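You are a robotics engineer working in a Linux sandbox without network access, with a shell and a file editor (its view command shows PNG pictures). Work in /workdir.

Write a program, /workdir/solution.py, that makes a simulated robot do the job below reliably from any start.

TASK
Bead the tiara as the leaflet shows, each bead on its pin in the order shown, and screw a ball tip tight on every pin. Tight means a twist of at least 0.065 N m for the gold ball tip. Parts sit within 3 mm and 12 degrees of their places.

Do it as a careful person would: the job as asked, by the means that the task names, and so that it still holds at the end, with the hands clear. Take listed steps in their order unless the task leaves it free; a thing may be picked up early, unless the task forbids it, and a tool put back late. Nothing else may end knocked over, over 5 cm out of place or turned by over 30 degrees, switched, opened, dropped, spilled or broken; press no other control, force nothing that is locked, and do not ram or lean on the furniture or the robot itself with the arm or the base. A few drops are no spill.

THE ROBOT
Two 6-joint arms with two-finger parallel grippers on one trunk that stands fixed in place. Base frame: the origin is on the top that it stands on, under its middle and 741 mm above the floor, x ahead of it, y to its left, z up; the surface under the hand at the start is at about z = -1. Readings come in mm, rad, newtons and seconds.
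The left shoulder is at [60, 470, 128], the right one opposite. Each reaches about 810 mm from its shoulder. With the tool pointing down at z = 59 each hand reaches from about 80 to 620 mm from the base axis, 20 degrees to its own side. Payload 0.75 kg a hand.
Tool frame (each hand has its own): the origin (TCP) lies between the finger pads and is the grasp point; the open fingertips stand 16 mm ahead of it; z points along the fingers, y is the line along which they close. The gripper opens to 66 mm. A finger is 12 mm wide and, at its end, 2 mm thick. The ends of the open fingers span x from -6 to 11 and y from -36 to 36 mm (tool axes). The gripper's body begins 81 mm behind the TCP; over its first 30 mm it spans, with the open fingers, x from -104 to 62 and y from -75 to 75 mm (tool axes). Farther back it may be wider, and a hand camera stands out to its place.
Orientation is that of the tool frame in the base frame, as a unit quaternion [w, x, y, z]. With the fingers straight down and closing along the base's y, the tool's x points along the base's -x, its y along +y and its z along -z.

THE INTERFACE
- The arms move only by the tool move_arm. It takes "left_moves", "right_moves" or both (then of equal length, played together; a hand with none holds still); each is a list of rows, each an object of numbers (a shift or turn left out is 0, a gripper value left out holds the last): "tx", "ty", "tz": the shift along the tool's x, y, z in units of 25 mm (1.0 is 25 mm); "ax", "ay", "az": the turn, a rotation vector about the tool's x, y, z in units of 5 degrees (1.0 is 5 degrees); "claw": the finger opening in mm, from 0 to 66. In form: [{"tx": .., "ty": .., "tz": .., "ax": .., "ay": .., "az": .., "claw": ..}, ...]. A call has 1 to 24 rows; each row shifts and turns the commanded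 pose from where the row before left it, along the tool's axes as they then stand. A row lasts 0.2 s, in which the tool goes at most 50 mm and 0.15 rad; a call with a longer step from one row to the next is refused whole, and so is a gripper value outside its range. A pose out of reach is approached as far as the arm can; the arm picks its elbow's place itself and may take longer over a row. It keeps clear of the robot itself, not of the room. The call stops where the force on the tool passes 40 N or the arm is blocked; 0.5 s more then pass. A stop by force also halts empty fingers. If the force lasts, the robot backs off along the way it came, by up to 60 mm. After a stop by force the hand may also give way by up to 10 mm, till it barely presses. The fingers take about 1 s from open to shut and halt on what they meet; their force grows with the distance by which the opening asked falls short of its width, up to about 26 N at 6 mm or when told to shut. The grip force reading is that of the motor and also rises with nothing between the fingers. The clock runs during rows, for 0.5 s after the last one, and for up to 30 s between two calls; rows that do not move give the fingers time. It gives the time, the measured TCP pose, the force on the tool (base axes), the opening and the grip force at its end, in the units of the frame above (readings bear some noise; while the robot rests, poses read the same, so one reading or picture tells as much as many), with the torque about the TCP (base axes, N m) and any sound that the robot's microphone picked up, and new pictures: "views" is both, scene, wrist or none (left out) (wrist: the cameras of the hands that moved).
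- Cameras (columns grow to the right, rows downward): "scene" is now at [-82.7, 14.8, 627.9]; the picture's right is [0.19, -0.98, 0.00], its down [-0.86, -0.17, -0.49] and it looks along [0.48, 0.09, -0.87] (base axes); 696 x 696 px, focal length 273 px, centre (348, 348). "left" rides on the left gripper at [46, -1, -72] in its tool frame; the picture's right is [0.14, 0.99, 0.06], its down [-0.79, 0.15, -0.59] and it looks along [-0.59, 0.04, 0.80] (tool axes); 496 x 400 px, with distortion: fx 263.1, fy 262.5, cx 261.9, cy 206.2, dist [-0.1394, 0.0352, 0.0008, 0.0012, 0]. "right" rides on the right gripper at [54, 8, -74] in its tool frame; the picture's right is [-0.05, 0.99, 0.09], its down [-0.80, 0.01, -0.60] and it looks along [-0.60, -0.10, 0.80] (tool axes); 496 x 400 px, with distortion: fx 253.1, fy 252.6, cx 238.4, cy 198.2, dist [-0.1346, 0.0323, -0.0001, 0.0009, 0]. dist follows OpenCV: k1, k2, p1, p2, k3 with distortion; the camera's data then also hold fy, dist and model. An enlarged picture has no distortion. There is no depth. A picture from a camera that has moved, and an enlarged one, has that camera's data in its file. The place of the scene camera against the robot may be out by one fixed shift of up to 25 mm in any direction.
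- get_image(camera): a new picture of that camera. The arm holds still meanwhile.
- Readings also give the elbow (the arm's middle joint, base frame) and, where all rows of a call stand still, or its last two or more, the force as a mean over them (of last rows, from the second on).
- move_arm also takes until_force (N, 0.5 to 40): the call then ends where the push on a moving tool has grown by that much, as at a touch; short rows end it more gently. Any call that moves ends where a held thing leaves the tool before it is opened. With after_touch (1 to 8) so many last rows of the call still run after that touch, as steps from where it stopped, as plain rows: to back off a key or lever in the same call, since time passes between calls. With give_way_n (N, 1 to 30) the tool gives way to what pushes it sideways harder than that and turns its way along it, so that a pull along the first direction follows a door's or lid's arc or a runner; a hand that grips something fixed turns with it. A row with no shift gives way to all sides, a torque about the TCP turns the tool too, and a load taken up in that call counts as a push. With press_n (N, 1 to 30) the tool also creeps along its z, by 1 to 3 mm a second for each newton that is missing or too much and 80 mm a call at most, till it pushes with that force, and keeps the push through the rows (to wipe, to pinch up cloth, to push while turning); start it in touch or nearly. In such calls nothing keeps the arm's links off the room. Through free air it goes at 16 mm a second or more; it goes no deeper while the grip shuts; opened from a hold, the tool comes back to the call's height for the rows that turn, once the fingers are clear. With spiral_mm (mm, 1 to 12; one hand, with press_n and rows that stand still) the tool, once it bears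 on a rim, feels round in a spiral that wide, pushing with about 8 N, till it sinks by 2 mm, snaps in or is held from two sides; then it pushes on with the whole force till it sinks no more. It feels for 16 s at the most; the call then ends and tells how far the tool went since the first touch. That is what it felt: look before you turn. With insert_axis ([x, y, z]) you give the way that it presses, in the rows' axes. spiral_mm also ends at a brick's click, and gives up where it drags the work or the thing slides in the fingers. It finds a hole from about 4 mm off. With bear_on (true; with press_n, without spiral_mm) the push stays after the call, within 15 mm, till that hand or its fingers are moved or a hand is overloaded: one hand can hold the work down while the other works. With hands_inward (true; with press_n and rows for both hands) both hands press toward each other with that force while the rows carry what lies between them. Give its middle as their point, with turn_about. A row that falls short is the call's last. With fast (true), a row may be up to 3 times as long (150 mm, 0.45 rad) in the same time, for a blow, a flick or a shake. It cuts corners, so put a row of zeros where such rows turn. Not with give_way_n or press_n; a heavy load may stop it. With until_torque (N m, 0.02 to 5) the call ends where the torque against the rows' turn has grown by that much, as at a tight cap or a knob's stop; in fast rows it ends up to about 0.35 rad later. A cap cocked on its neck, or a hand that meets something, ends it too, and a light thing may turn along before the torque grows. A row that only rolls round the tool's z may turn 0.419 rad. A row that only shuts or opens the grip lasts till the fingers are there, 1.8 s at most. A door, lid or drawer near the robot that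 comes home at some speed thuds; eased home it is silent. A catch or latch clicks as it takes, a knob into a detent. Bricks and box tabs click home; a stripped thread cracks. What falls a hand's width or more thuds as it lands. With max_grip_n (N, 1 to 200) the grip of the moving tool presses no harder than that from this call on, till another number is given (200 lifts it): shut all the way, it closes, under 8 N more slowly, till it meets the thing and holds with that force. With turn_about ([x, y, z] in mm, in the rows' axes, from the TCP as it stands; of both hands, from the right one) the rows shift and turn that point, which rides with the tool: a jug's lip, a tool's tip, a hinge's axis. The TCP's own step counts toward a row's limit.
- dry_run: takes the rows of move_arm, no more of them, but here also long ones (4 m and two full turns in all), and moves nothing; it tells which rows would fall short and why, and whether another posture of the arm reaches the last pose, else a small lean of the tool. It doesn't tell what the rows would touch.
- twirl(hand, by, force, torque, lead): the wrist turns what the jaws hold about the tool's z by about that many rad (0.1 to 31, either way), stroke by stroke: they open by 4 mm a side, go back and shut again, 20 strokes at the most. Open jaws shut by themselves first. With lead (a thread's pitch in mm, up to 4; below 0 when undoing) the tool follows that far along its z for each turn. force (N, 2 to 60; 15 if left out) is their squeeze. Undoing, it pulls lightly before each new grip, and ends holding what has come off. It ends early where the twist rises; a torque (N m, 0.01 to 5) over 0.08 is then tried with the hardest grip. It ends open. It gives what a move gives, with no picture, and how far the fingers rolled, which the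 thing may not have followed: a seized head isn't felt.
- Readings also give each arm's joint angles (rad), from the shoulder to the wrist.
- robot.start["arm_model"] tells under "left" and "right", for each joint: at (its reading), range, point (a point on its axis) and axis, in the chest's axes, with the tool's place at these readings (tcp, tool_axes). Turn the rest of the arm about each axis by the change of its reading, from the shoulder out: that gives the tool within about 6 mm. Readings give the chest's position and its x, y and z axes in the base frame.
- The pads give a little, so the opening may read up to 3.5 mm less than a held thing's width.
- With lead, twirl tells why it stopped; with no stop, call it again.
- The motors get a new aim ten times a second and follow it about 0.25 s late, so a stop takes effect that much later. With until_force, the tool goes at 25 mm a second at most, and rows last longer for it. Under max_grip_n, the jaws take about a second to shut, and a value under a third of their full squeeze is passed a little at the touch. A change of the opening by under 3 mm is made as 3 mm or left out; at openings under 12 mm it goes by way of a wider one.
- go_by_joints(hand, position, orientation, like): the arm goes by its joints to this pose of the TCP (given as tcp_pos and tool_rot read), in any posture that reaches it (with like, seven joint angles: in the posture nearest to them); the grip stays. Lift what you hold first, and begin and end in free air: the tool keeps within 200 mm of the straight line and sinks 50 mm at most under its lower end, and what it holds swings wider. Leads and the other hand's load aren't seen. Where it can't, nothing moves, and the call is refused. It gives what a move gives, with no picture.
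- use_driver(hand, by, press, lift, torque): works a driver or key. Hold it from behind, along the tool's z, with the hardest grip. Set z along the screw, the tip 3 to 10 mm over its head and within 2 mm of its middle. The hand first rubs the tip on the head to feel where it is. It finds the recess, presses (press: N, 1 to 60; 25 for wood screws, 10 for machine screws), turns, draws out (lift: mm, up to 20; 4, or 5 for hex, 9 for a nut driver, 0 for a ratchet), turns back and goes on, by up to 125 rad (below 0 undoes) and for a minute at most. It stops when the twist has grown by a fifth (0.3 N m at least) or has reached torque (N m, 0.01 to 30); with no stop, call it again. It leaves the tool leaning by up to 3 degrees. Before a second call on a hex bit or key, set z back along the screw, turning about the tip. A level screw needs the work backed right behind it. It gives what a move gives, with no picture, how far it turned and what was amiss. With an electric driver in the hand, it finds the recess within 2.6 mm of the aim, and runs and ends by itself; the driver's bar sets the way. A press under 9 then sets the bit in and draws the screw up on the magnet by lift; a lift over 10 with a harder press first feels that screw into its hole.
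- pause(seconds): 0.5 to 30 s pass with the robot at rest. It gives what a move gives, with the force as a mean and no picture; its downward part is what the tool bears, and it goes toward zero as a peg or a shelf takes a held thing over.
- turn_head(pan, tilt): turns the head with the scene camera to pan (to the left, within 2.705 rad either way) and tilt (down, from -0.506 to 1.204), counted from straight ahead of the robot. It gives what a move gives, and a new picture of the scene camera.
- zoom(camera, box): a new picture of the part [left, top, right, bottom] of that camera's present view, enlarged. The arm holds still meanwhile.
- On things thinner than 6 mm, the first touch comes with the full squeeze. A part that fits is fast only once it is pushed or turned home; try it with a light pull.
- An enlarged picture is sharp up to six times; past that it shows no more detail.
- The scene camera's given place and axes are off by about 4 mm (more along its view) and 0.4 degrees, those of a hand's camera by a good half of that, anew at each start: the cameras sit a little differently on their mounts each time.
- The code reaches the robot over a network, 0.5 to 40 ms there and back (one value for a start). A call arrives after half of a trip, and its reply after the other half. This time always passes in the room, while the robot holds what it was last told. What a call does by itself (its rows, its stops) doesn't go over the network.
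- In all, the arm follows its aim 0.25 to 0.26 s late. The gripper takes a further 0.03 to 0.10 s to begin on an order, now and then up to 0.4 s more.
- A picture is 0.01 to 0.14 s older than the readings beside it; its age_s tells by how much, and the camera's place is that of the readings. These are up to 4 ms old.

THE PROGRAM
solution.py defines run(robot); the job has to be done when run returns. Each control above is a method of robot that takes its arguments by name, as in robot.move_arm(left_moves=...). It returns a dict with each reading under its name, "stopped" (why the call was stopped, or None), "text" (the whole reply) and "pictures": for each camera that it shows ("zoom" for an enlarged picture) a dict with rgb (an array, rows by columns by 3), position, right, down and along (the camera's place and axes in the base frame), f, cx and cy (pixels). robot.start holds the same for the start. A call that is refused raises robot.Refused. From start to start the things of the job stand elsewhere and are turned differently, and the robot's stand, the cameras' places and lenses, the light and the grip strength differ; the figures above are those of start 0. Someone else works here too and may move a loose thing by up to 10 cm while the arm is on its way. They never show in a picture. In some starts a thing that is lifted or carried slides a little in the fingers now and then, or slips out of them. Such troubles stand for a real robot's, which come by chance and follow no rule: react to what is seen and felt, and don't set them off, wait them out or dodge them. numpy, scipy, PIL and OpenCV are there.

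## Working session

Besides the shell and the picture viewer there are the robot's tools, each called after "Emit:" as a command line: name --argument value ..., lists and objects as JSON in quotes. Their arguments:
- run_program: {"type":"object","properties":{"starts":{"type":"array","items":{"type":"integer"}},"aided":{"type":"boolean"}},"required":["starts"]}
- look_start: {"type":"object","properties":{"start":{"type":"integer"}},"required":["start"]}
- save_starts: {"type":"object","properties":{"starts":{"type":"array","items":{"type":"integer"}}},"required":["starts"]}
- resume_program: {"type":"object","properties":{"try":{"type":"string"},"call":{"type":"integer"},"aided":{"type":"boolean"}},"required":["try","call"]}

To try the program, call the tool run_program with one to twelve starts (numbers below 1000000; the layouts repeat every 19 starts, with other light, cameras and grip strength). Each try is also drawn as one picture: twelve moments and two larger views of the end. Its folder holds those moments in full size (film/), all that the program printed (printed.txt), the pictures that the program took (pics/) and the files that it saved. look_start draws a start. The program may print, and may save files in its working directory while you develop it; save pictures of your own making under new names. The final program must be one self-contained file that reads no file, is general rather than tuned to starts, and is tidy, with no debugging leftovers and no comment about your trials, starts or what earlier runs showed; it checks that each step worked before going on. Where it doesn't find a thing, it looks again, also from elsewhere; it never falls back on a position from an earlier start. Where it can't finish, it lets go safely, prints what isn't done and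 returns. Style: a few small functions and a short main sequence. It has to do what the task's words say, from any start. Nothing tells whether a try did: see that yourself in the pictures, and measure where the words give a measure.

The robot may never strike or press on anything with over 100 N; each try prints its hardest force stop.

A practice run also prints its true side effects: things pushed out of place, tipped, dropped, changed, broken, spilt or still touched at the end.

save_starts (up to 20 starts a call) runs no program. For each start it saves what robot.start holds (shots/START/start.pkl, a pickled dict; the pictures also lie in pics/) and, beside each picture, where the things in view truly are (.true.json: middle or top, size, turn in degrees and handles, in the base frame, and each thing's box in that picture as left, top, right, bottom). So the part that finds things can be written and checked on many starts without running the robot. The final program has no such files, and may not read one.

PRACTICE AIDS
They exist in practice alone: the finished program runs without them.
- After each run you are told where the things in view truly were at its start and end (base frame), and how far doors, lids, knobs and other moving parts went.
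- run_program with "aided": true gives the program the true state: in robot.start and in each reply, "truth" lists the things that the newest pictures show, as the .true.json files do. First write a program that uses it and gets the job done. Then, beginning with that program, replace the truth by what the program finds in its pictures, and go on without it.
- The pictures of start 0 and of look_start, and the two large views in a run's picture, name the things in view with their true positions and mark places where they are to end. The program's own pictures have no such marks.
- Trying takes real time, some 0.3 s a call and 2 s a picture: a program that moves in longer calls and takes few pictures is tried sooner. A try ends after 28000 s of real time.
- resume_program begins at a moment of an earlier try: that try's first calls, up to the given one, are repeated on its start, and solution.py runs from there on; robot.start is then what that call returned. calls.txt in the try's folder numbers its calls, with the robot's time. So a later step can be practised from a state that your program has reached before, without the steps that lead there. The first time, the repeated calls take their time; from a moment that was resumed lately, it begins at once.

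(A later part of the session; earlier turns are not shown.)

View /workdir/pics/white.png

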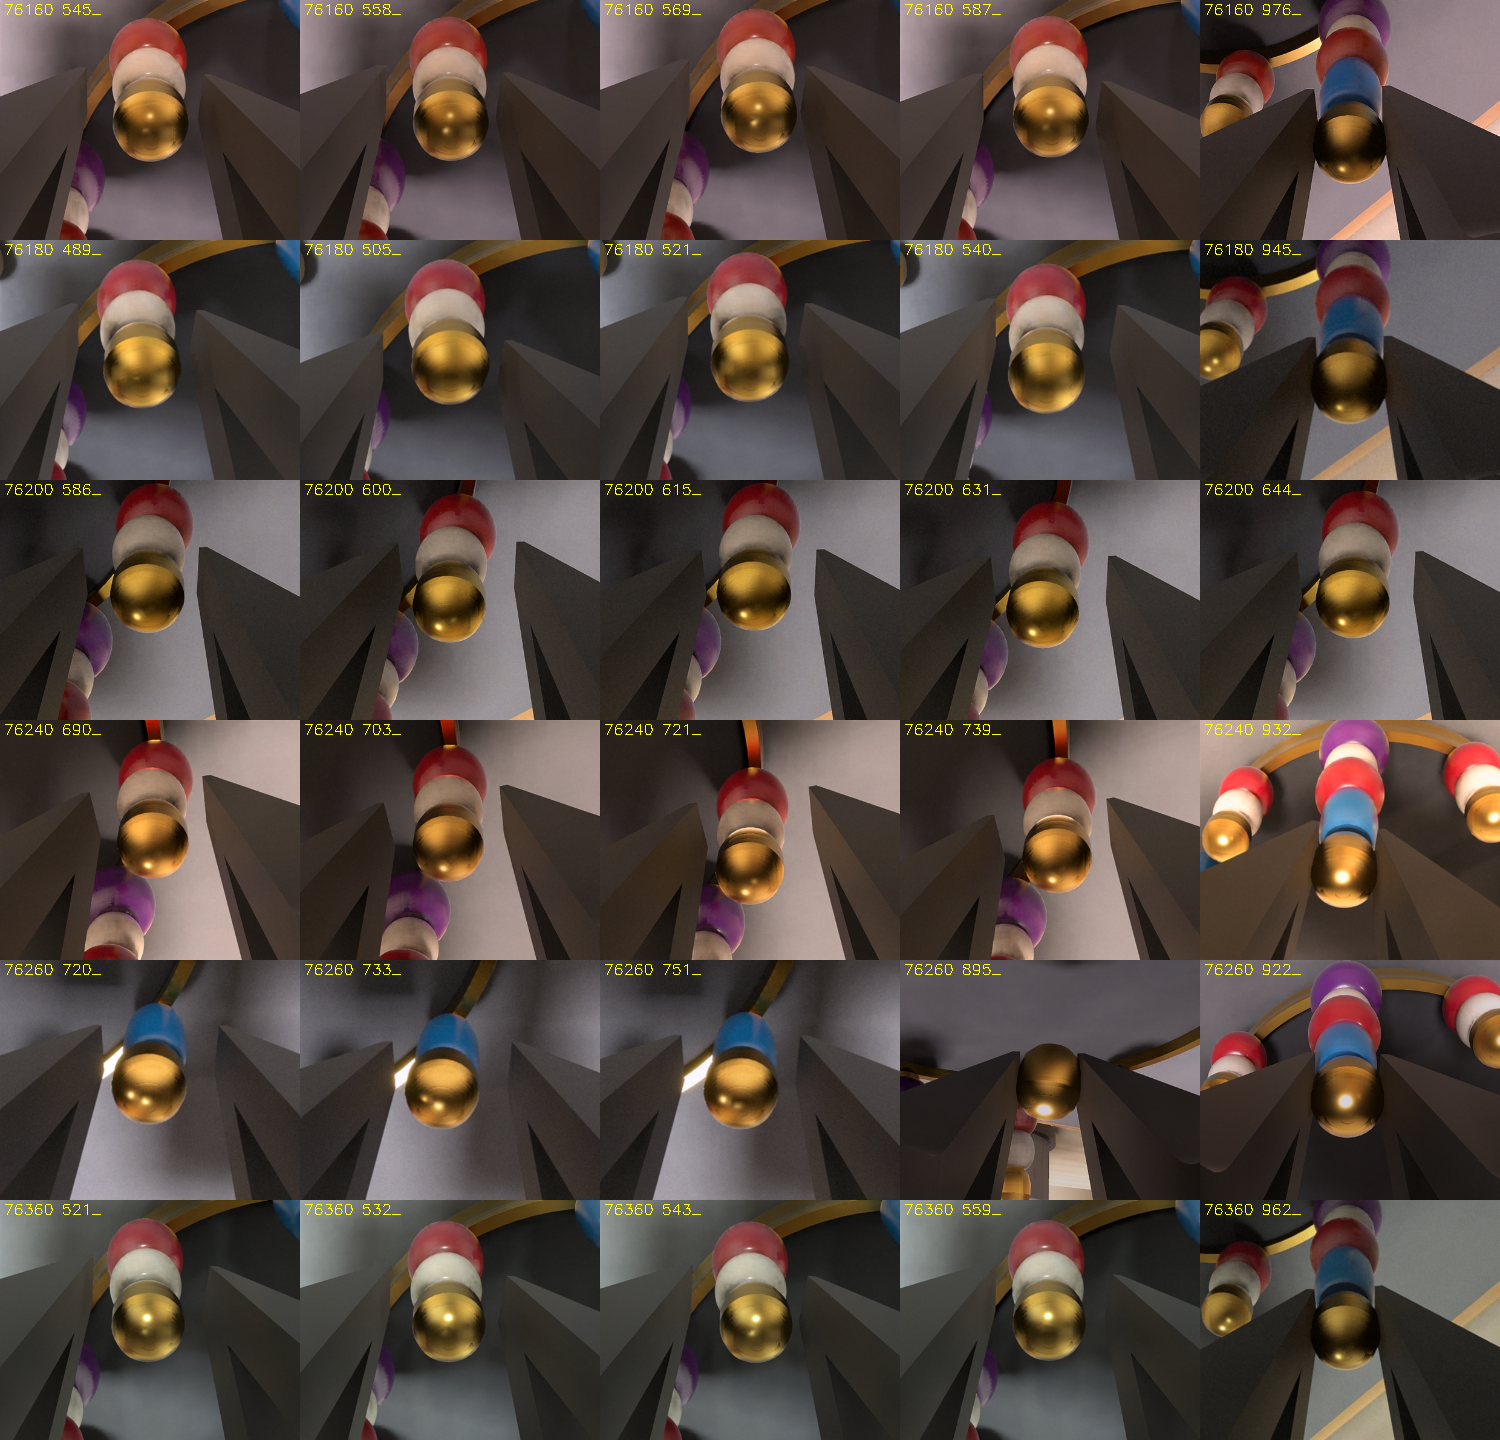

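Emit:
run_program --starts '[57260,57360,76020,76040,76060,76080,76100,76120,76140,76220,76280,95018]'

```text
start 57260: the program ran to its end; ended at 1516 s after 914 calls; force stops 0; side effects: none; picture: runs/069_start57260/film.png
truly, at the start (base frame, mm): large purple bead middle [159.0, 233.0, 12.0], turned 23.0 degrees; white bead middle [67.0, 196.0, 9.0], turned 158.0 degrees; red bead middle [124.0, 181.0, 11.0], turned -102.0 degrees; long blue bead middle [129.0, 29.0, 10.0], turned 52.0 degrees; red bead middle [96.0, 61.0, 11.0], turned -36.0 degrees; white bead middle [269.0, -179.0, 9.0], turned -100.0 degrees; red bead middle [239.0, -123.0, 11.0], turned 21.0 degrees; white bead middle [247.0, 204.0, 9.0], turned 177.0 degrees; long blue bead middle [47.0, 240.0, -1.0], turned -134.0 degrees; long blue bead middle [219.0, 403.0, -2.0], turned 46.0 degrees; gold ball tip middle [336.0, 366.0, -1.0], turned -90.0 degrees; gold ball tip middle [307.0, -67.0, 10.0], turned 147.0 degrees; gold ball tip middle [45.0, 289.0, -1.0], turned -103.0 degrees; gold ball tip middle [116.0, -167.0, 10.0], turned 138.0 degrees; gold ball tip middle [153.0, 381.0, -1.0], turned -31.0 degrees; green bead middle [103.0, 321.0, 11.0], turned -87.0 degrees
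truly, at the end (base frame, mm): large purple bead middle [143.0, 91.0, 31.0], turned 2.0 degrees; white bead middle [143.0, 91.0, 47.0], turned 155.0 degrees; red bead middle [156.0, 129.0, 30.0], turned 176.0 degrees; red bead middle [144.0, 91.0, 62.0], turned 173.0 degrees; red bead middle [154.0, 53.0, 30.0], turned 31.0 degrees; white bead middle [155.0, 129.0, 44.0], turned 115.0 degrees; long blue bead middle [144.0, 91.0, 79.0], turned -40.0 degrees; long blue bead middle [187.0, 153.0, 31.0], turned -109.0 degrees; gold ball tip middle [186.0, 153.0, 48.0], turned 23.0 degrees; gold ball tip middle [185.0, 27.0, 48.0], turned -25.0 degrees; gold ball tip middle [143.0, 91.0, 96.0], turned 164.0 degrees; gold ball tip middle [154.0, 53.0, 58.0], turned 9.0 degrees; gold ball tip middle [155.0, 129.0, 58.0], turned -24.0 degrees; green bead middle [102.0, 320.0, 11.0], turned -87.0 degrees; tiara band middle [195.0, 90.0, 48.0], turned -91.0 degrees; yellow bead middle [183.0, -146.0, 9.0], turned -87.0 degrees
The tiara is finished.

start 57360: the program ran to its end; ended at 1446 s after 971 calls; force stops 0; side effects: none; picture: runs/069_start57360/film.png
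truly, at the start (base frame, mm): large purple bead middle [313.0, -108.0, 12.0], turned -162.0 degrees; white bead middle [319.0, 8.0, 9.0], turned 166.0 degrees; red bead middle [60.0, -157.0, 0.0], turned -146.0 degrees; long blue bead middle [245.0, 276.0, 9.0], turned -131.0 degrees; red bead middle [106.0, 225.0, 10.0], turned 41.0 degrees; white bead middle [313.0, -24.0, 9.0], turned 17.0 degrees; red bead middle [183.0, 198.0, 10.0], turned -149.0 degrees; white bead middle [76.0, 129.0, -2.0], turned -45.0 degrees; long blue bead middle [148.0, 244.0, 9.0], turned -47.0 degrees; long blue bead middle [172.0, 376.0, -1.0], turned -180.0 degrees; gold ball tip middle [58.0, 88.0, -1.0], turned 88.0 degrees; gold ball tip middle [84.0, -85.0, 0.0], turned 129.0 degrees; gold ball tip middle [247.0, -92.0, 10.0], turned -123.0 degrees; gold ball tip middle [228.0, -49.0, 10.0], turned 29.0 degrees; gold ball tip middle [220.0, -206.0, 10.0], turned -172.0 degrees; green bead middle [137.0, 277.0, 10.0], turned -89.0 degrees
truly, at the end (base frame, mm): large purple bead middle [166.0, 61.0, 30.0], turned -113.0 degrees; white bead middle [178.0, 96.0, 42.0], turned 85.0 degrees; red bead middle [175.0, 23.0, 29.0], turned -118.0 degrees; long blue bead middle [166.0, 60.0, 76.0], turned 8.0 degrees; red bead middle [178.0, 96.0, 29.0], turned 84.0 degrees; white bead middle [176.0, 23.0, 42.0], turned 24.0 degrees; red bead middle [166.0, 60.0, 59.0], turned -166.0 degrees; white bead middle [167.0, 61.0, 45.0], turned -124.0 degrees; long blue bead middle [209.0, 118.0, 30.0], turned 63.0 degrees; gold ball tip middle [178.0, 96.0, 56.0], turned 140.0 degrees; gold ball tip middle [166.0, 60.0, 92.0], turned 7.0 degrees; gold ball tip middle [204.0, -2.0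, 46.0], turned 158.0 degrees; gold ball tip middle [209.0, 119.0, 46.0], turned -27.0 degrees; gold ball tip middle [175.0, 23.0, 56.0], turned -10.0 degrees; green bead middle [133.0, 280.0, 10.0], turned -89.0 degrees; yellow bead middle [198.0, -169.0, 9.0], turned -89.0 degrees
The tiara is finished.

start 76020: the program ran to its end; ended at 509 s after 268 calls; force stops 0; side effects: none; picture: runs/069_start76020/film.png
truly, at the start (base frame, mm): large purple bead middle [165.0, -76.0, 0.0], turned 35.0 degrees; white bead middle [201.0, 278.0, 8.0], turned 62.0 degrees; red bead middle [339.0, -224.0, -1.0], turned 33.0 degrees; long blue bead middle [336.0, 237.0, 8.0], turned 61.0 degrees; red bead middle [174.0, 24.0, -1.0], turned 167.0 degrees; white bead middle [361.0, 179.0, 8.0], turned 135.0 degrees; red bead middle [373.0, -147.0, 9.0], turned 104.0 degrees; white bead middle [264.0, 381.0, -3.0], turned -177.0 degrees; long blue bead middle [191.0, 216.0, 8.0], turned -5.0 degrees; long blue bead middle [220.0, -70.0, 8.0], turned -90.0 degrees; gold ball tip middle [247.0, 236.0, 9.0], turned -25.0 degrees; gold ball tip middle [190.0, -215.0, -3.0], turned -40.0 degrees; gold ball tip middle [148.0, 207.0, -2.0], turned 13.0 degrees; gold ball tip middle [426.0, 33.0, -2.0], turned 114.0 degrees; gold ball tip middle [224.0, 73.0, 9.0], turned -95.0 degrees; yellow bead middle [302.0, -126.0, 8.0], turned -84.0 degrees
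truly, at the end (base frame, mm): large purple bead middle [252.0, 94.0, 29.0], turned 111.0 degrees; white bead middle [201.0, 278.0, 8.0], turned 62.0 degrees; red bead middle [339.0, -224.0, -1.0], turned 33.0 degrees; long blue bead middle [284.0, 159.0, 29.0], turned 30.0 degrees; red bead middle [172.0, 22.0, -1.0], turned 166.0 degrees; white bead middle [361.0, 178.0, 8.0], turned 135.0 degrees; red bead middle [373.0, -147.0, 9.0], turned 104.0 degrees; white bead middle [264.0, 381.0, -3.0], turned -177.0 degrees; long blue bead middle [188.0, 216.0, 8.0], turned 180.0 degrees; long blue bead middle [218.0, -73.0, 8.0], turned -124.0 degrees; gold ball tip middle [247.0, 236.0, 9.0], turned -25.0 degrees; gold ball tip middle [190.0, -215.0, -3.0], turned -40.0 degrees; gold ball tip middle [148.0, 207.0, -2.0], turned 13.0 degrees; gold ball tip middle [426.0, 33.0, -2.0], turned 114.0 degrees; gold ball tip middle [224.0, 73.0, 9.0], turned -95.0 degrees; green bead middle [195.0, 316.0, 9.0], turned -84.0 degrees
red bead for the left inner pin: the left hand does not get down
red bead for the left inner pin: the left hand does not get down
red bead for the left inner pin: the left hand does not get down
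red bead for the left inner pin: the left hand does not get down
red bead for the left inner pin: the left hand does not get down
red bead for the left inner pin: the left hand does not get down
red bead for the left inner pin: the left hand does not get down
red bead for the left inner pin: the left hand does not get down
Stopped: it was tried too often
Not done: red bead on the left inner pin, red bead on the right inner pin, blue bead on the right outer pin, white bead on the right inner pin, white bead on the centre pin, white bead on the left inner pin, red bead on the centre pin, blue bead on the centre pin, ball tip on the left inner pin, ball tip on the right inner pin, ball tip on the right outer pin, ball tip on the left outer pin, ball tip on the centre pin

start 76040: the program ran to its end; ended at 1496 s after 913 calls; force stops 0; side effects: none; picture: runs/069_start76040/film.png
truly, at the start (base frame, mm): large purple bead middle [62.0, -97.0, 9.0], turned -174.0 degrees; white bead middle [27.0, 117.0, 6.0], turned -127.0 degrees; red bead middle [72.0, -165.0, 8.0], turned 4.0 degrees; long blue bead middle [147.0, -4.0, 18.0], turned -27.0 degrees; red bead middle [247.0, 85.0, 19.0], turned 115.0 degrees; white bead middle [349.0, 230.0, 17.0], turned 153.0 degrees; red bead middle [159.0, -296.0, 8.0], turned 158.0 degrees; white bead middle [266.0, 314.0, 6.0], turned 136.0 degrees; long blue bead middle [353.0, 148.0, 18.0], turned 43.0 degrees; long blue bead middle [218.0, -156.0, 18.0], turned 1.0 degrees; gold ball tip middle [185.0, -111.0, 18.0], turned 33.0 degrees; gold ball tip middle [89.0, 23.0, 7.0], turned -13.0 degrees; gold ball tip middle [298.0, 171.0, 18.0], turned 84.0 degrees; gold ball tip middle [341.0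, -107.0, 6.0], turned 97.0 degrees; gold ball tip middle [195.0, 254.0, 18.0], turned -68.0 degrees; tiara band middle [230.0, -10.0, 57.0], turned -96.0 degrees
truly, at the end (base frame, mm): large purple bead middle [178.0, -6.0, 39.0], turned 119.0 degrees; white bead middle [185.0, -45.0, 52.0], turned 53.0 degrees; red bead middle [177.0, -6.0, 70.0], turned -95.0 degrees; long blue bead middle [177.0, -6.0, 87.0], turned 16.0 degrees; red bead middle [193.0, 32.0, 38.0], turned 84.0 degrees; white bead middle [178.0, -6.0, 55.0], turned 112.0 degrees; red bead middle [185.0, -45.0, 38.0], turned 8.0 degrees; white bead middle [193.0, 32.0, 52.0], turned 100.0 degrees; long blue bead middle [226.0, 54.0, 39.0], turned -29.0 degrees; long blue bead middle [214.0, -73.0, 39.0], turned 42.0 degrees; gold ball tip middle [185.0, -44.0, 67.0], turned -91.0 degrees; gold ball tip middle [177.0, -5.0, 105.0], turned 160.0 degrees; gold ball tip middle [226.0, 54.0, 56.0], turned -53.0 degrees; gold ball tip middle [214.0, -73.0, 56.0], turned 135.0 degrees; gold ball tip middle [193.0, 32.0, 67.0], turned 158.0 degrees; green bead middle [171.0, 235.0, 19.0], turned -96.0 degrees
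The tiara is finished.

start 76060: the program ran to its end; ended at 1406 s after 915 calls; force stops 0; side effects: none; picture: runs/069_start76060/film.png
truly, at the start (base frame, mm): large purple bead middle [109.0, -334.0, 10.0], turned 14.0 degrees; white bead middle [317.0, -268.0, 18.0], turned 68.0 degrees; red bead middle [260.0, 246.0, 20.0], turned 150.0 degrees; long blue bead middle [78.0, 129.0, 7.0], turned -127.0 degrees; red bead middle [69.0, -159.0, 8.0], turned -1.0 degrees; white bead middle [345.0, -127.0, 18.0], turned 99.0 degrees; red bead middle [291.0, 238.0, 20.0], turned -155.0 degrees; white bead middle [242.0, -245.0, 18.0], turned -111.0 degrees; long blue bead middle [128.0, -164.0, 18.0], turned 131.0 degrees; long blue bead middle [199.0, 257.0, 18.0], turned 11.0 degrees; gold ball tip middle [189.0, 82.0, 19.0], turned 53.0 degrees; gold ball tip middle [102.0, -221.0, 19.0], turned 138.0 degrees; gold ball tip middle [338.0, 203.0, 19.0], turned 50.0 degrees; gold ball tip middle [73.0, -269.0, 8.0], turned -80.0 degrees; gold ball tip middle [246.0, 202.0, 19.0], turned 164.0 degrees; tiara band middle [247.0, -22.0, 59.0], turned -93.0 degrees
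truly, at the end (base frame, mm): large purple bead middle [192.0, -11.0, 41.0], turned 29.0 degrees; white bead middle [209.0, 28.0, 55.0], turned 106.0 degrees; red bead middle [209.0, 27.0, 39.0], turned 36.0 degrees; long blue bead middle [192.0, -10.0, 91.0], turned 24.0 degrees; red bead middle [200.0, -51.0, 39.0], turned -67.0 degrees; white bead middle [192.0, -10.0, 58.0], turned 140.0 degrees; red bead middle [192.0, -10.0, 73.0], turned 171.0 degrees; long blue bead middle [244.0, 50.0, 41.0], turned -14.0 degrees; gold ball tip middle [192.0, -11.0, 109.0], turned -72.0 degrees; gold ball tip middle [229.0, -81.0, 59.0], turned 17.0 degrees; gold ball tip middle [244.0, 50.0, 59.0], turned -53.0 degrees; gold ball tip middle [200.0, -52.0, 69.0], turned 139.0 degrees; gold ball tip middle [209.0, 28.0, 69.0], turned -99.0 degrees; green bead middle [174.0, 233.0, 20.0], turned -93.0 degrees; yellow bead middle [207.0, -264.0, 18.0], turned -93.0 degrees; tiara band middle [246.0, -17.0, 59.0], turned -97.0 degrees
The tiara is finished.

start 76080: the program ran to its end; ended at 1292 s after 849 calls; force stops 0; side effects: none; picture: runs/069_start76080/film.png
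truly, at the start (base frame, mm): large purple bead middle [434.0, 167.0, 14.0], turned 123.0 degrees; white bead middle [183.0, -7.0, 0.0], turned -31.0 degrees; red bead middle [313.0, 135.0, 13.0], turned 75.0 degrees; long blue bead middle [330.0, -131.0, 12.0], turned -7.0 degrees; red bead middle [457.0, 288.0, 13.0], turned -55.0 degrees; white bead middle [269.0, 208.0, 11.0], turned 142.0 degrees; red bead middle [372.0, 282.0, 13.0], turned -157.0 degrees; white bead middle [447.0, 68.0, 11.0], turned -60.0 degrees; long blue bead middle [292.0, -246.0, 12.0], turned -171.0 degrees; long blue bead middle [197.0, 36.0, 0.0], turned 106.0 degrees; gold ball tip middle [207.0, -190.0, 12.0], turned -37.0 degrees; gold ball tip middle [231.0, 41.0, 12.0], turned 116.0 degrees; gold ball tip middle [210.0, 237.0, 1.0], turned -29.0 degrees; gold ball tip middle [328.0, 179.0, 12.0], turned -158.0 degrees; gold ball tip middle [245.0, 0.0, 12.0], turned -106.0 degrees; tiara band middle [343.0, 25.0, 51.0], turned -97.0 degrees
truly, at the end (base frame, mm): large purple bead middle [291.0, 36.0, 34.0], turned 37.0 degrees; red bead middle [295.0, -5.0, 32.0], turned -141.0 degrees; long blue bead middle [290.0, 36.0, 83.0], turned 145.0 degrees; red bead middle [290.0, 36.0, 65.0], turned -99.0 degrees; white bead middle [308.0, 72.0, 47.0], turned 153.0 degrees; red bead middle [309.0, 72.0, 32.0], turned 81.0 degrees; white bead middle [290.0, 36.0, 50.0], turned 19.0 degrees; gold ball tip middle [295.0, -5.0, 62.0], turned 78.0 degrees; gold ball tip middle [290.0, 36.0, 100.0], turned -35.0 degrees; gold ball tip middle [309.0, 72.0, 62.0], turned -35.0 degrees; green bead middle [287.0, 275.0, 13.0], turned -97.0 degrees; yellow bead middle [291.0, -212.0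, 11.0], turned -97.0 degrees; tiara band middle [342.0, 26.0, 51.0], turned -100.0 degrees; tiara bead board middle [335.0, 26.0, 5.0], turned -97.0 degrees
The tiara is finished.

start 76100: the program ran to its end; ended at 1272 s after 849 calls; force stops 0; side effects: none; picture: runs/069_start76100/film.png
truly, at the start (base frame, mm): large purple bead middle [352.0, -242.0, 16.0], turned -153.0 degrees; white bead middle [170.0, 36.0, 1.0], turned -155.0 degrees; red bead middle [281.0, -195.0, 15.0], turned -60.0 degrees; long blue bead middle [211.0, -92.0, 13.0], turned 152.0 degrees; red bead middle [326.0, 313.0, 15.0], turned -124.0 degrees; white bead middle [203.0, -18.0, 13.0], turned 77.0 degrees; red bead middle [142.0, 145.0, 3.0], turned 24.0 degrees; white bead middle [371.0, 298.0, 13.0], turned 49.0 degrees; long blue bead middle [341.0, -82.0, 13.0], turned -126.0 degrees; long blue bead middle [375.0, 241.0, 13.0], turned 135.0 degrees; gold ball tip middle [237.0, 211.0, 14.0], turned -129.0 degrees; gold ball tip middle [425.0, -216.0, 14.0], turned -105.0 degrees; gold ball tip middle [188.0, -54.0, 2.0], turned -78.0 degrees; gold ball tip middle [181.0, 141.0, 14.0], turned -27.0 degrees; gold ball tip middle [267.0, -62.0, 14.0], turned 150.0 degrees; tiara band middle [327.0, 49.0, 55.0], turned -83.0 degrees
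truly, at the end (base frame, mm): large purple bead middle [272.0, 43.0, 36.0], turned 174.0 degrees; white bead middle [272.0, 43.0, 54.0], turned -62.0 degrees; red bead middle [288.0, 4.0, 35.0], turned 9.0 degrees; long blue bead middle [272.0, 43.0, 88.0], turned -169.0 degrees; red bead middle [280.0, 85.0, 35.0], turned 177.0 degrees; red bead middle [272.0, 43.0, 69.0], turned 127.0 degrees; white bead middle [280.0, 85.0, 50.0], turned -29.0 degrees; long blue bead middle [325.0, -18.0, 36.0], turned -50.0 degrees; long blue bead middle [310.0, 115.0, 36.0], turned 69.0 degrees; gold ball tip middle [280.0, 86.0, 66.0], turned -106.0 degrees; gold ball tip middle [288.0, 5.0, 66.0], turned 91.0 degrees; gold ball tip middle [272.0, 44.0, 106.0], turned -151.0 degrees; gold ball tip middle [310.0, 116.0, 55.0], turned -175.0 degrees; gold ball tip middle [324.0, -19.0, 55.0], turned -6.0 degrees; green bead middle [207.0, 289.0, 15.0], turned -83.0 degrees; yellow bead middle [332.0, -204.0, 13.0], turned -83.0 degrees
ball tip for the centre pin: the ball tip is held badly for the centre pin
The tiara is finished.

start 76120: the program ran to its end; ended at 1468 s after 984 calls; force stops 0; side effects: none; picture: runs/069_start76120/film.png
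truly, at the start (base frame, mm): large purple bead middle [163.0, 71.0, 4.0], turned -83.0 degrees; white bead middle [434.0, 203.0, 12.0], turned -115.0 degrees; red bead middle [176.0, -134.0, 2.0], turned -147.0 degrees; long blue bead middle [317.0, 255.0, 12.0], turned -157.0 degrees; red bead middle [205.0, -238.0, 13.0], turned 2.0 degrees; white bead middle [315.0, 85.0, 12.0], turned -177.0 degrees; red bead middle [200.0, 269.0, 13.0], turned 94.0 degrees; white bead middle [415.0, 28.0, 12.0], turned 68.0 degrees; long blue bead middle [438.0, -56.0, 12.0], turned 148.0 degrees; long blue bead middle [220.0, -92.0, 12.0], turned 163.0 degrees; gold ball tip middle [297.0, 132.0, 13.0], turned -1.0 degrees; gold ball tip middle [380.0, -249.0, 13.0], turned 156.0 degrees; gold ball tip middle [365.0, 88.0, 13.0], turned 10.0 degrees; gold ball tip middle [253.0, -301.0, 13.0], turned -137.0 degrees; gold ball tip middle [196.0, 9.0, 13.0], turned 73.0 degrees; tiara band middle [325.0, -11.0, 52.0], turned -90.0 degrees
truly, at the end (base frame, mm): large purple bead middle [270.0, -8.0, 34.0], turned 102.0 degrees; white bead middle [285.0, 31.0, 48.0], turned -75.0 degrees; red bead middle [270.0, -8.0, 66.0], turned -125.0 degrees; long blue bead middle [319.0, 56.0, 34.0], turned 63.0 degrees; red bead middle [280.0, -48.0, 33.0], turned 5.0 degrees; white bead middle [270.0, -8.0, 51.0], turned 146.0 degrees; red bead middle [285.0, 31.0, 33.0], turned 16.0 degrees; white bead middle [281.0, -48.0, 48.0], turned -17.0 degrees; long blue bead middle [270.0, -7.0, 84.0], turned -35.0 degrees; gold ball tip middle [285.0, 31.0, 63.0], turned 161.0 degrees; gold ball tip middle [311.0, -76.0, 52.0], turned 141.0 degrees; gold ball tip middle [318.0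, 55.0, 52.0], turned 4.0 degrees; gold ball tip middle [280.0, -48.0, 63.0], turned 143.0 degrees; gold ball tip middle [270.0, -8.0, 102.0], turned -84.0 degrees; green bead middle [239.0, 233.0, 13.0], turned -90.0 degrees; yellow bead middle [300.0, -256.0, 12.0], turned -90.0 degrees
white bead for the right inner pin: the white bead is not seen on the right inner pin
The tiara is finished.

start 76140: the program ran to its end; ended at 1372 s after 897 calls; force stops 0; side effects: none; picture: runs/069_start76140/film.png
truly, at the start (base frame, mm): large purple bead middle [182.0, 174.0, 10.0], turned -50.0 degrees; white bead middle [304.0, 219.0, 7.0], turned 25.0 degrees; red bead middle [86.0, 156.0, -2.0], turned 174.0 degrees; long blue bead middle [123.0, -19.0, 7.0], turned -68.0 degrees; red bead middle [305.0, -222.0, 8.0], turned 36.0 degrees; white bead middle [16.0, 97.0, -3.0], turned 42.0 degrees; red bead middle [81.0, -124.0, -2.0], turned -100.0 degrees; white bead middle [321.0, 272.0, 7.0], turned 10.0 degrees; long blue bead middle [335.0, 134.0, -3.0], turned 68.0 degrees; long blue bead middle [285.0, 245.0, 7.0], turned -31.0 degrees; gold ball tip middle [322.0, -90.0, 8.0], turned -22.0 degrees; gold ball tip middle [254.0, -243.0, -2.0], turned 115.0 degrees; gold ball tip middle [288.0, 178.0, 8.0], turned 75.0 degrees; tiara leaflet middle [465.0, 18.0, 123.0], turned -86.0 degrees; yellow bead middle [204.0, -186.0, 7.0], turned -89.0 degrees; tiara band middle [222.0, 33.0, 43.0], turned -89.0 degrees
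truly, at the end (base frame, mm): large purple bead middle [171.0, 33.0, 27.0], turned -71.0 degrees; white bead middle [171.0, 33.0, 42.0], turned 76.0 degrees; red bead middle [181.0, -2.0, 26.0], turned 93.0 degrees; white bead middle [181.0, -2.0, 39.0], turned -115.0 degrees; red bead middle [171.0, 34.0, 56.0], turned 163.0 degrees; white bead middle [184.0, 69.0, 39.0], turned -27.0 degrees; long blue bead middle [171.0, 34.0, 72.0], turned -110.0 degrees; long blue bead middle [214.0, 91.0, 27.0], turned 75.0 degrees; gold ball tip middle [172.0, 34.0, 88.0], turned -100.0 degrees; gold ball tip middle [181.0, -2.0, 53.0], turned 110.0 degrees; gold ball tip middle [209.0, -27.0, 43.0], turned 64.0 degrees; gold ball tip middle [184.0, 69.0, 53.0], turned -166.0 degrees; green bead middle [139.0, 249.0, 8.0], turned -89.0 degrees; yellow bead middle [203.0, -188.0, 7.0], turned -89.0 degrees; tiara band middle [220.0, 32.0, 43.0], turned -92.0 degrees; tiara bead board middle [213.0, 31.0, 2.0], turned -89.0 degrees
ball tip for the left inner pin: the ball tip is not where it was seen
The tiara is finished.

start 76220: the program ran to its end; ended at 1572 s after 1052 calls; force stops 0; side effects: none; picture: runs/069_start76220/film.png
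truly, at the start (base frame, mm): large purple bead middle [195.0, 159.0, 17.0], turned -164.0 degrees; white bead middle [98.0, 52.0, 3.0], turned 34.0 degrees; red bead middle [110.0, 123.0, 5.0], turned 111.0 degrees; long blue bead middle [157.0, 66.0, 14.0], turned -68.0 degrees; red bead middle [94.0, -146.0, 4.0], turned -42.0 degrees; white bead middle [340.0, 95.0, 14.0], turned 150.0 degrees; red bead middle [209.0, -292.0, 4.0], turned 167.0 degrees; white bead middle [223.0, 207.0, 14.0], turned -167.0 degrees; long blue bead middle [117.0, -96.0, 3.0], turned -50.0 degrees; long blue bead middle [100.0, 140.0, 3.0], turned -172.0 degrees; gold ball tip middle [288.0, 188.0, 15.0], turned -59.0 degrees; gold ball tip middle [207.0, -221.0, 15.0], turned 100.0 degrees; gold ball tip middle [160.0, 150.0, 15.0], turned 158.0 degrees; tiara band middle [266.0, 9.0, 52.0], turned -88.0 degrees; tiara leaflet middle [526.0, 14.0, 129.0], turned -94.0 degrees; tiara bead board middle [258.0, 9.0, 8.0], turned -88.0 degrees
truly, at the end (base frame, mm): large purple bead middle [211.0, 9.0, 35.0], turned 89.0 degrees; white bead middle [220.0, -27.0, 48.0], turned -57.0 degrees; long blue bead middle [210.0, 10.0, 82.0], turned -86.0 degrees; red bead middle [210.0, 9.0, 65.0], turned -36.0 degrees; white bead middle [211.0, 9.0, 51.0], turned -159.0 degrees; red bead middle [220.0, -27.0, 34.0], turned -168.0 degrees; gold ball tip middle [223.0, 47.0, 62.0], turned -83.0 degrees; gold ball tip middle [221.0, -28.0, 62.0], turned -10.0 degrees; gold ball tip middle [210.0, 10.0, 99.0], turned 20.0 degrees; gold ball tip middle [253.0, 71.0, 52.0], turned 172.0 degrees; green bead middle [173.0, 236.0, 15.0], turned -88.0 degrees; yellow bead middle [247.0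, -223.0, 14.0], turned -88.0 degrees; tiara band middle [261.0, 9.0, 52.0], turned -91.0 degrees; tiara bead board middle [253.0, 8.0, 8.0], turned -88.0 degrees
The tiara is finished.

start 76280: the program ran to its end; ended at 1440 s after 946 calls; force stops 0; side effects: none; picture: runs/069_start76280/film.png
truly, at the start (base frame, mm): large purple bead middle [207.0, -60.0, 12.0], turned -32.0 degrees; white bead middle [146.0, 61.0, -3.0], turned 140.0 degrees; red bead middle [151.0, -217.0, -1.0], turned 160.0 degrees; long blue bead middle [304.0, 46.0, 9.0], turned -90.0 degrees; red bead middle [309.0, -185.0, 10.0], turned 8.0 degrees; white bead middle [148.0, -170.0, -3.0], turned -5.0 degrees; red bead middle [258.0, -252.0, 10.0], turned -79.0 degrees; white bead middle [233.0, -357.0, 9.0], turned -96.0 degrees; long blue bead middle [259.0, 18.0, 9.0], turned -117.0 degrees; long blue bead middle [166.0, -49.0, 9.0], turned 121.0 degrees; gold ball tip middle [262.0, -208.0, 10.0], turned -180.0 degrees; gold ball tip middle [127.0, -255.0, -2.0], turned 158.0 degrees; gold ball tip middle [426.0, 168.0, -3.0], turned 86.0 degrees; gold ball tip middle [399.0, 82.0, 10.0], turned 112.0 degrees; gold ball tip middle [186.0, 200.0, 10.0], turned -5.0 degrees; green bead middle [205.0, 179.0, 10.0], turned -89.0 degrees
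truly, at the end (base frame, mm): large purple bead middle [242.0, -66.0, 32.0], turned 54.0 degrees; white bead middle [256.0, -26.0, 46.0], turned -148.0 degrees; red bead middle [242.0, -67.0, 64.0], turned 63.0 degrees; long blue bead middle [289.0, -2.0, 32.0], turned 28.0 degrees; red bead middle [256.0, -26.0, 30.0], turned -55.0 degrees; white bead middle [242.0, -67.0, 49.0], turned -101.0 degrees; red bead middle [252.0, -106.0, 30.0], turned 59.0 degrees; white bead middle [253.0, -107.0, 46.0], turned 13.0 degrees; long blue bead middle [242.0, -67.0, 82.0], turned 101.0 degrees; long blue bead middle [285.0, -134.0, 32.0], turned 152.0 degrees; gold ball tip middle [253.0, -107.0, 61.0], turned -35.0 degrees; gold ball tip middle [284.0, -134.0, 50.0], turned 2.0 degrees; gold ball tip middle [289.0, -1.0, 50.0], turned 45.0 degrees; gold ball tip middle [242.0, -66.0, 101.0], turned -127.0 degrees; gold ball tip middle [256.0, -26.0, 61.0], turned 29.0 degrees; yellow bead middle [279.0, -318.0, 9.0], turned -89.0 degrees
The tiara is finished.

start 95018: the program ran to its end; ended at 1455 s after 968 calls; force stops 0; side effects: none; picture: runs/069_start95018/film.png
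truly, at the start (base frame, mm): large purple bead middle [313.0, -108.0, 12.0], turned -162.0 degrees; white bead middle [319.0, 8.0, 9.0], turned 166.0 degrees; red bead middle [60.0, -157.0, 0.0], turned -146.0 degrees; long blue bead middle [245.0, 276.0, 9.0], turned -131.0 degrees; red bead middle [106.0, 225.0, 10.0], turned 41.0 degrees; white bead middle [313.0, -24.0, 9.0], turned 17.0 degrees; red bead middle [183.0, 198.0, 10.0], turned -149.0 degrees; white bead middle [76.0, 129.0, -2.0], turned -45.0 degrees; long blue bead middle [148.0, 244.0, 9.0], turned -47.0 degrees; long blue bead middle [172.0, 376.0, -1.0], turned -180.0 degrees; gold ball tip middle [58.0, 88.0, -1.0], turned 88.0 degrees; gold ball tip middle [84.0, -85.0, 0.0], turned 129.0 degrees; gold ball tip middle [247.0, -92.0, 10.0], turned -123.0 degrees; gold ball tip middle [228.0, -49.0, 10.0], turned 29.0 degrees; gold ball tip middle [220.0, -206.0, 10.0], turned -172.0 degrees; green bead middle [137.0, 277.0, 10.0], turned -89.0 degrees
truly, at the end (base frame, mm): large purple bead middle [167.0, 56.0, 30.0], turned -134.0 degrees; white bead middle [178.0, 93.0, 42.0], turned 94.0 degrees; red bead middle [179.0, 20.0, 29.0], turned -113.0 degrees; long blue bead middle [167.0, 56.0, 76.0], turned 106.0 degrees; white bead middle [180.0, 20.0, 42.0], turned -6.0 degrees; red bead middle [168.0, 56.0, 59.0], turned 151.0 degrees; white bead middle [168.0, 56.0, 45.0], turned -164.0 degrees; gold ball tip middle [177.0, 93.0, 56.0], turned -25.0 degrees; gold ball tip middle [167.0, 56.0, 92.0], turned 76.0 degrees; gold ball tip middle [210.0, -3.0, 46.0], turned 145.0 degrees; gold ball tip middle [206.0, 118.0, 46.0], turned -62.0 degrees; gold ball tip middle [180.0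, 20.0, 56.0], turned -52.0 degrees; green bead middle [134.0, 281.0, 10.0], turned -89.0 degrees; yellow bead middle [200.0, -168.0, 9.0], turned -89.0 degrees; tiara band middle [217.0, 58.0, 47.0], turned -88.0 degrees; tiara bead board middle [209.0, 58.0, 4.0], turned -89.0 degrees
The tiara is finished.
```

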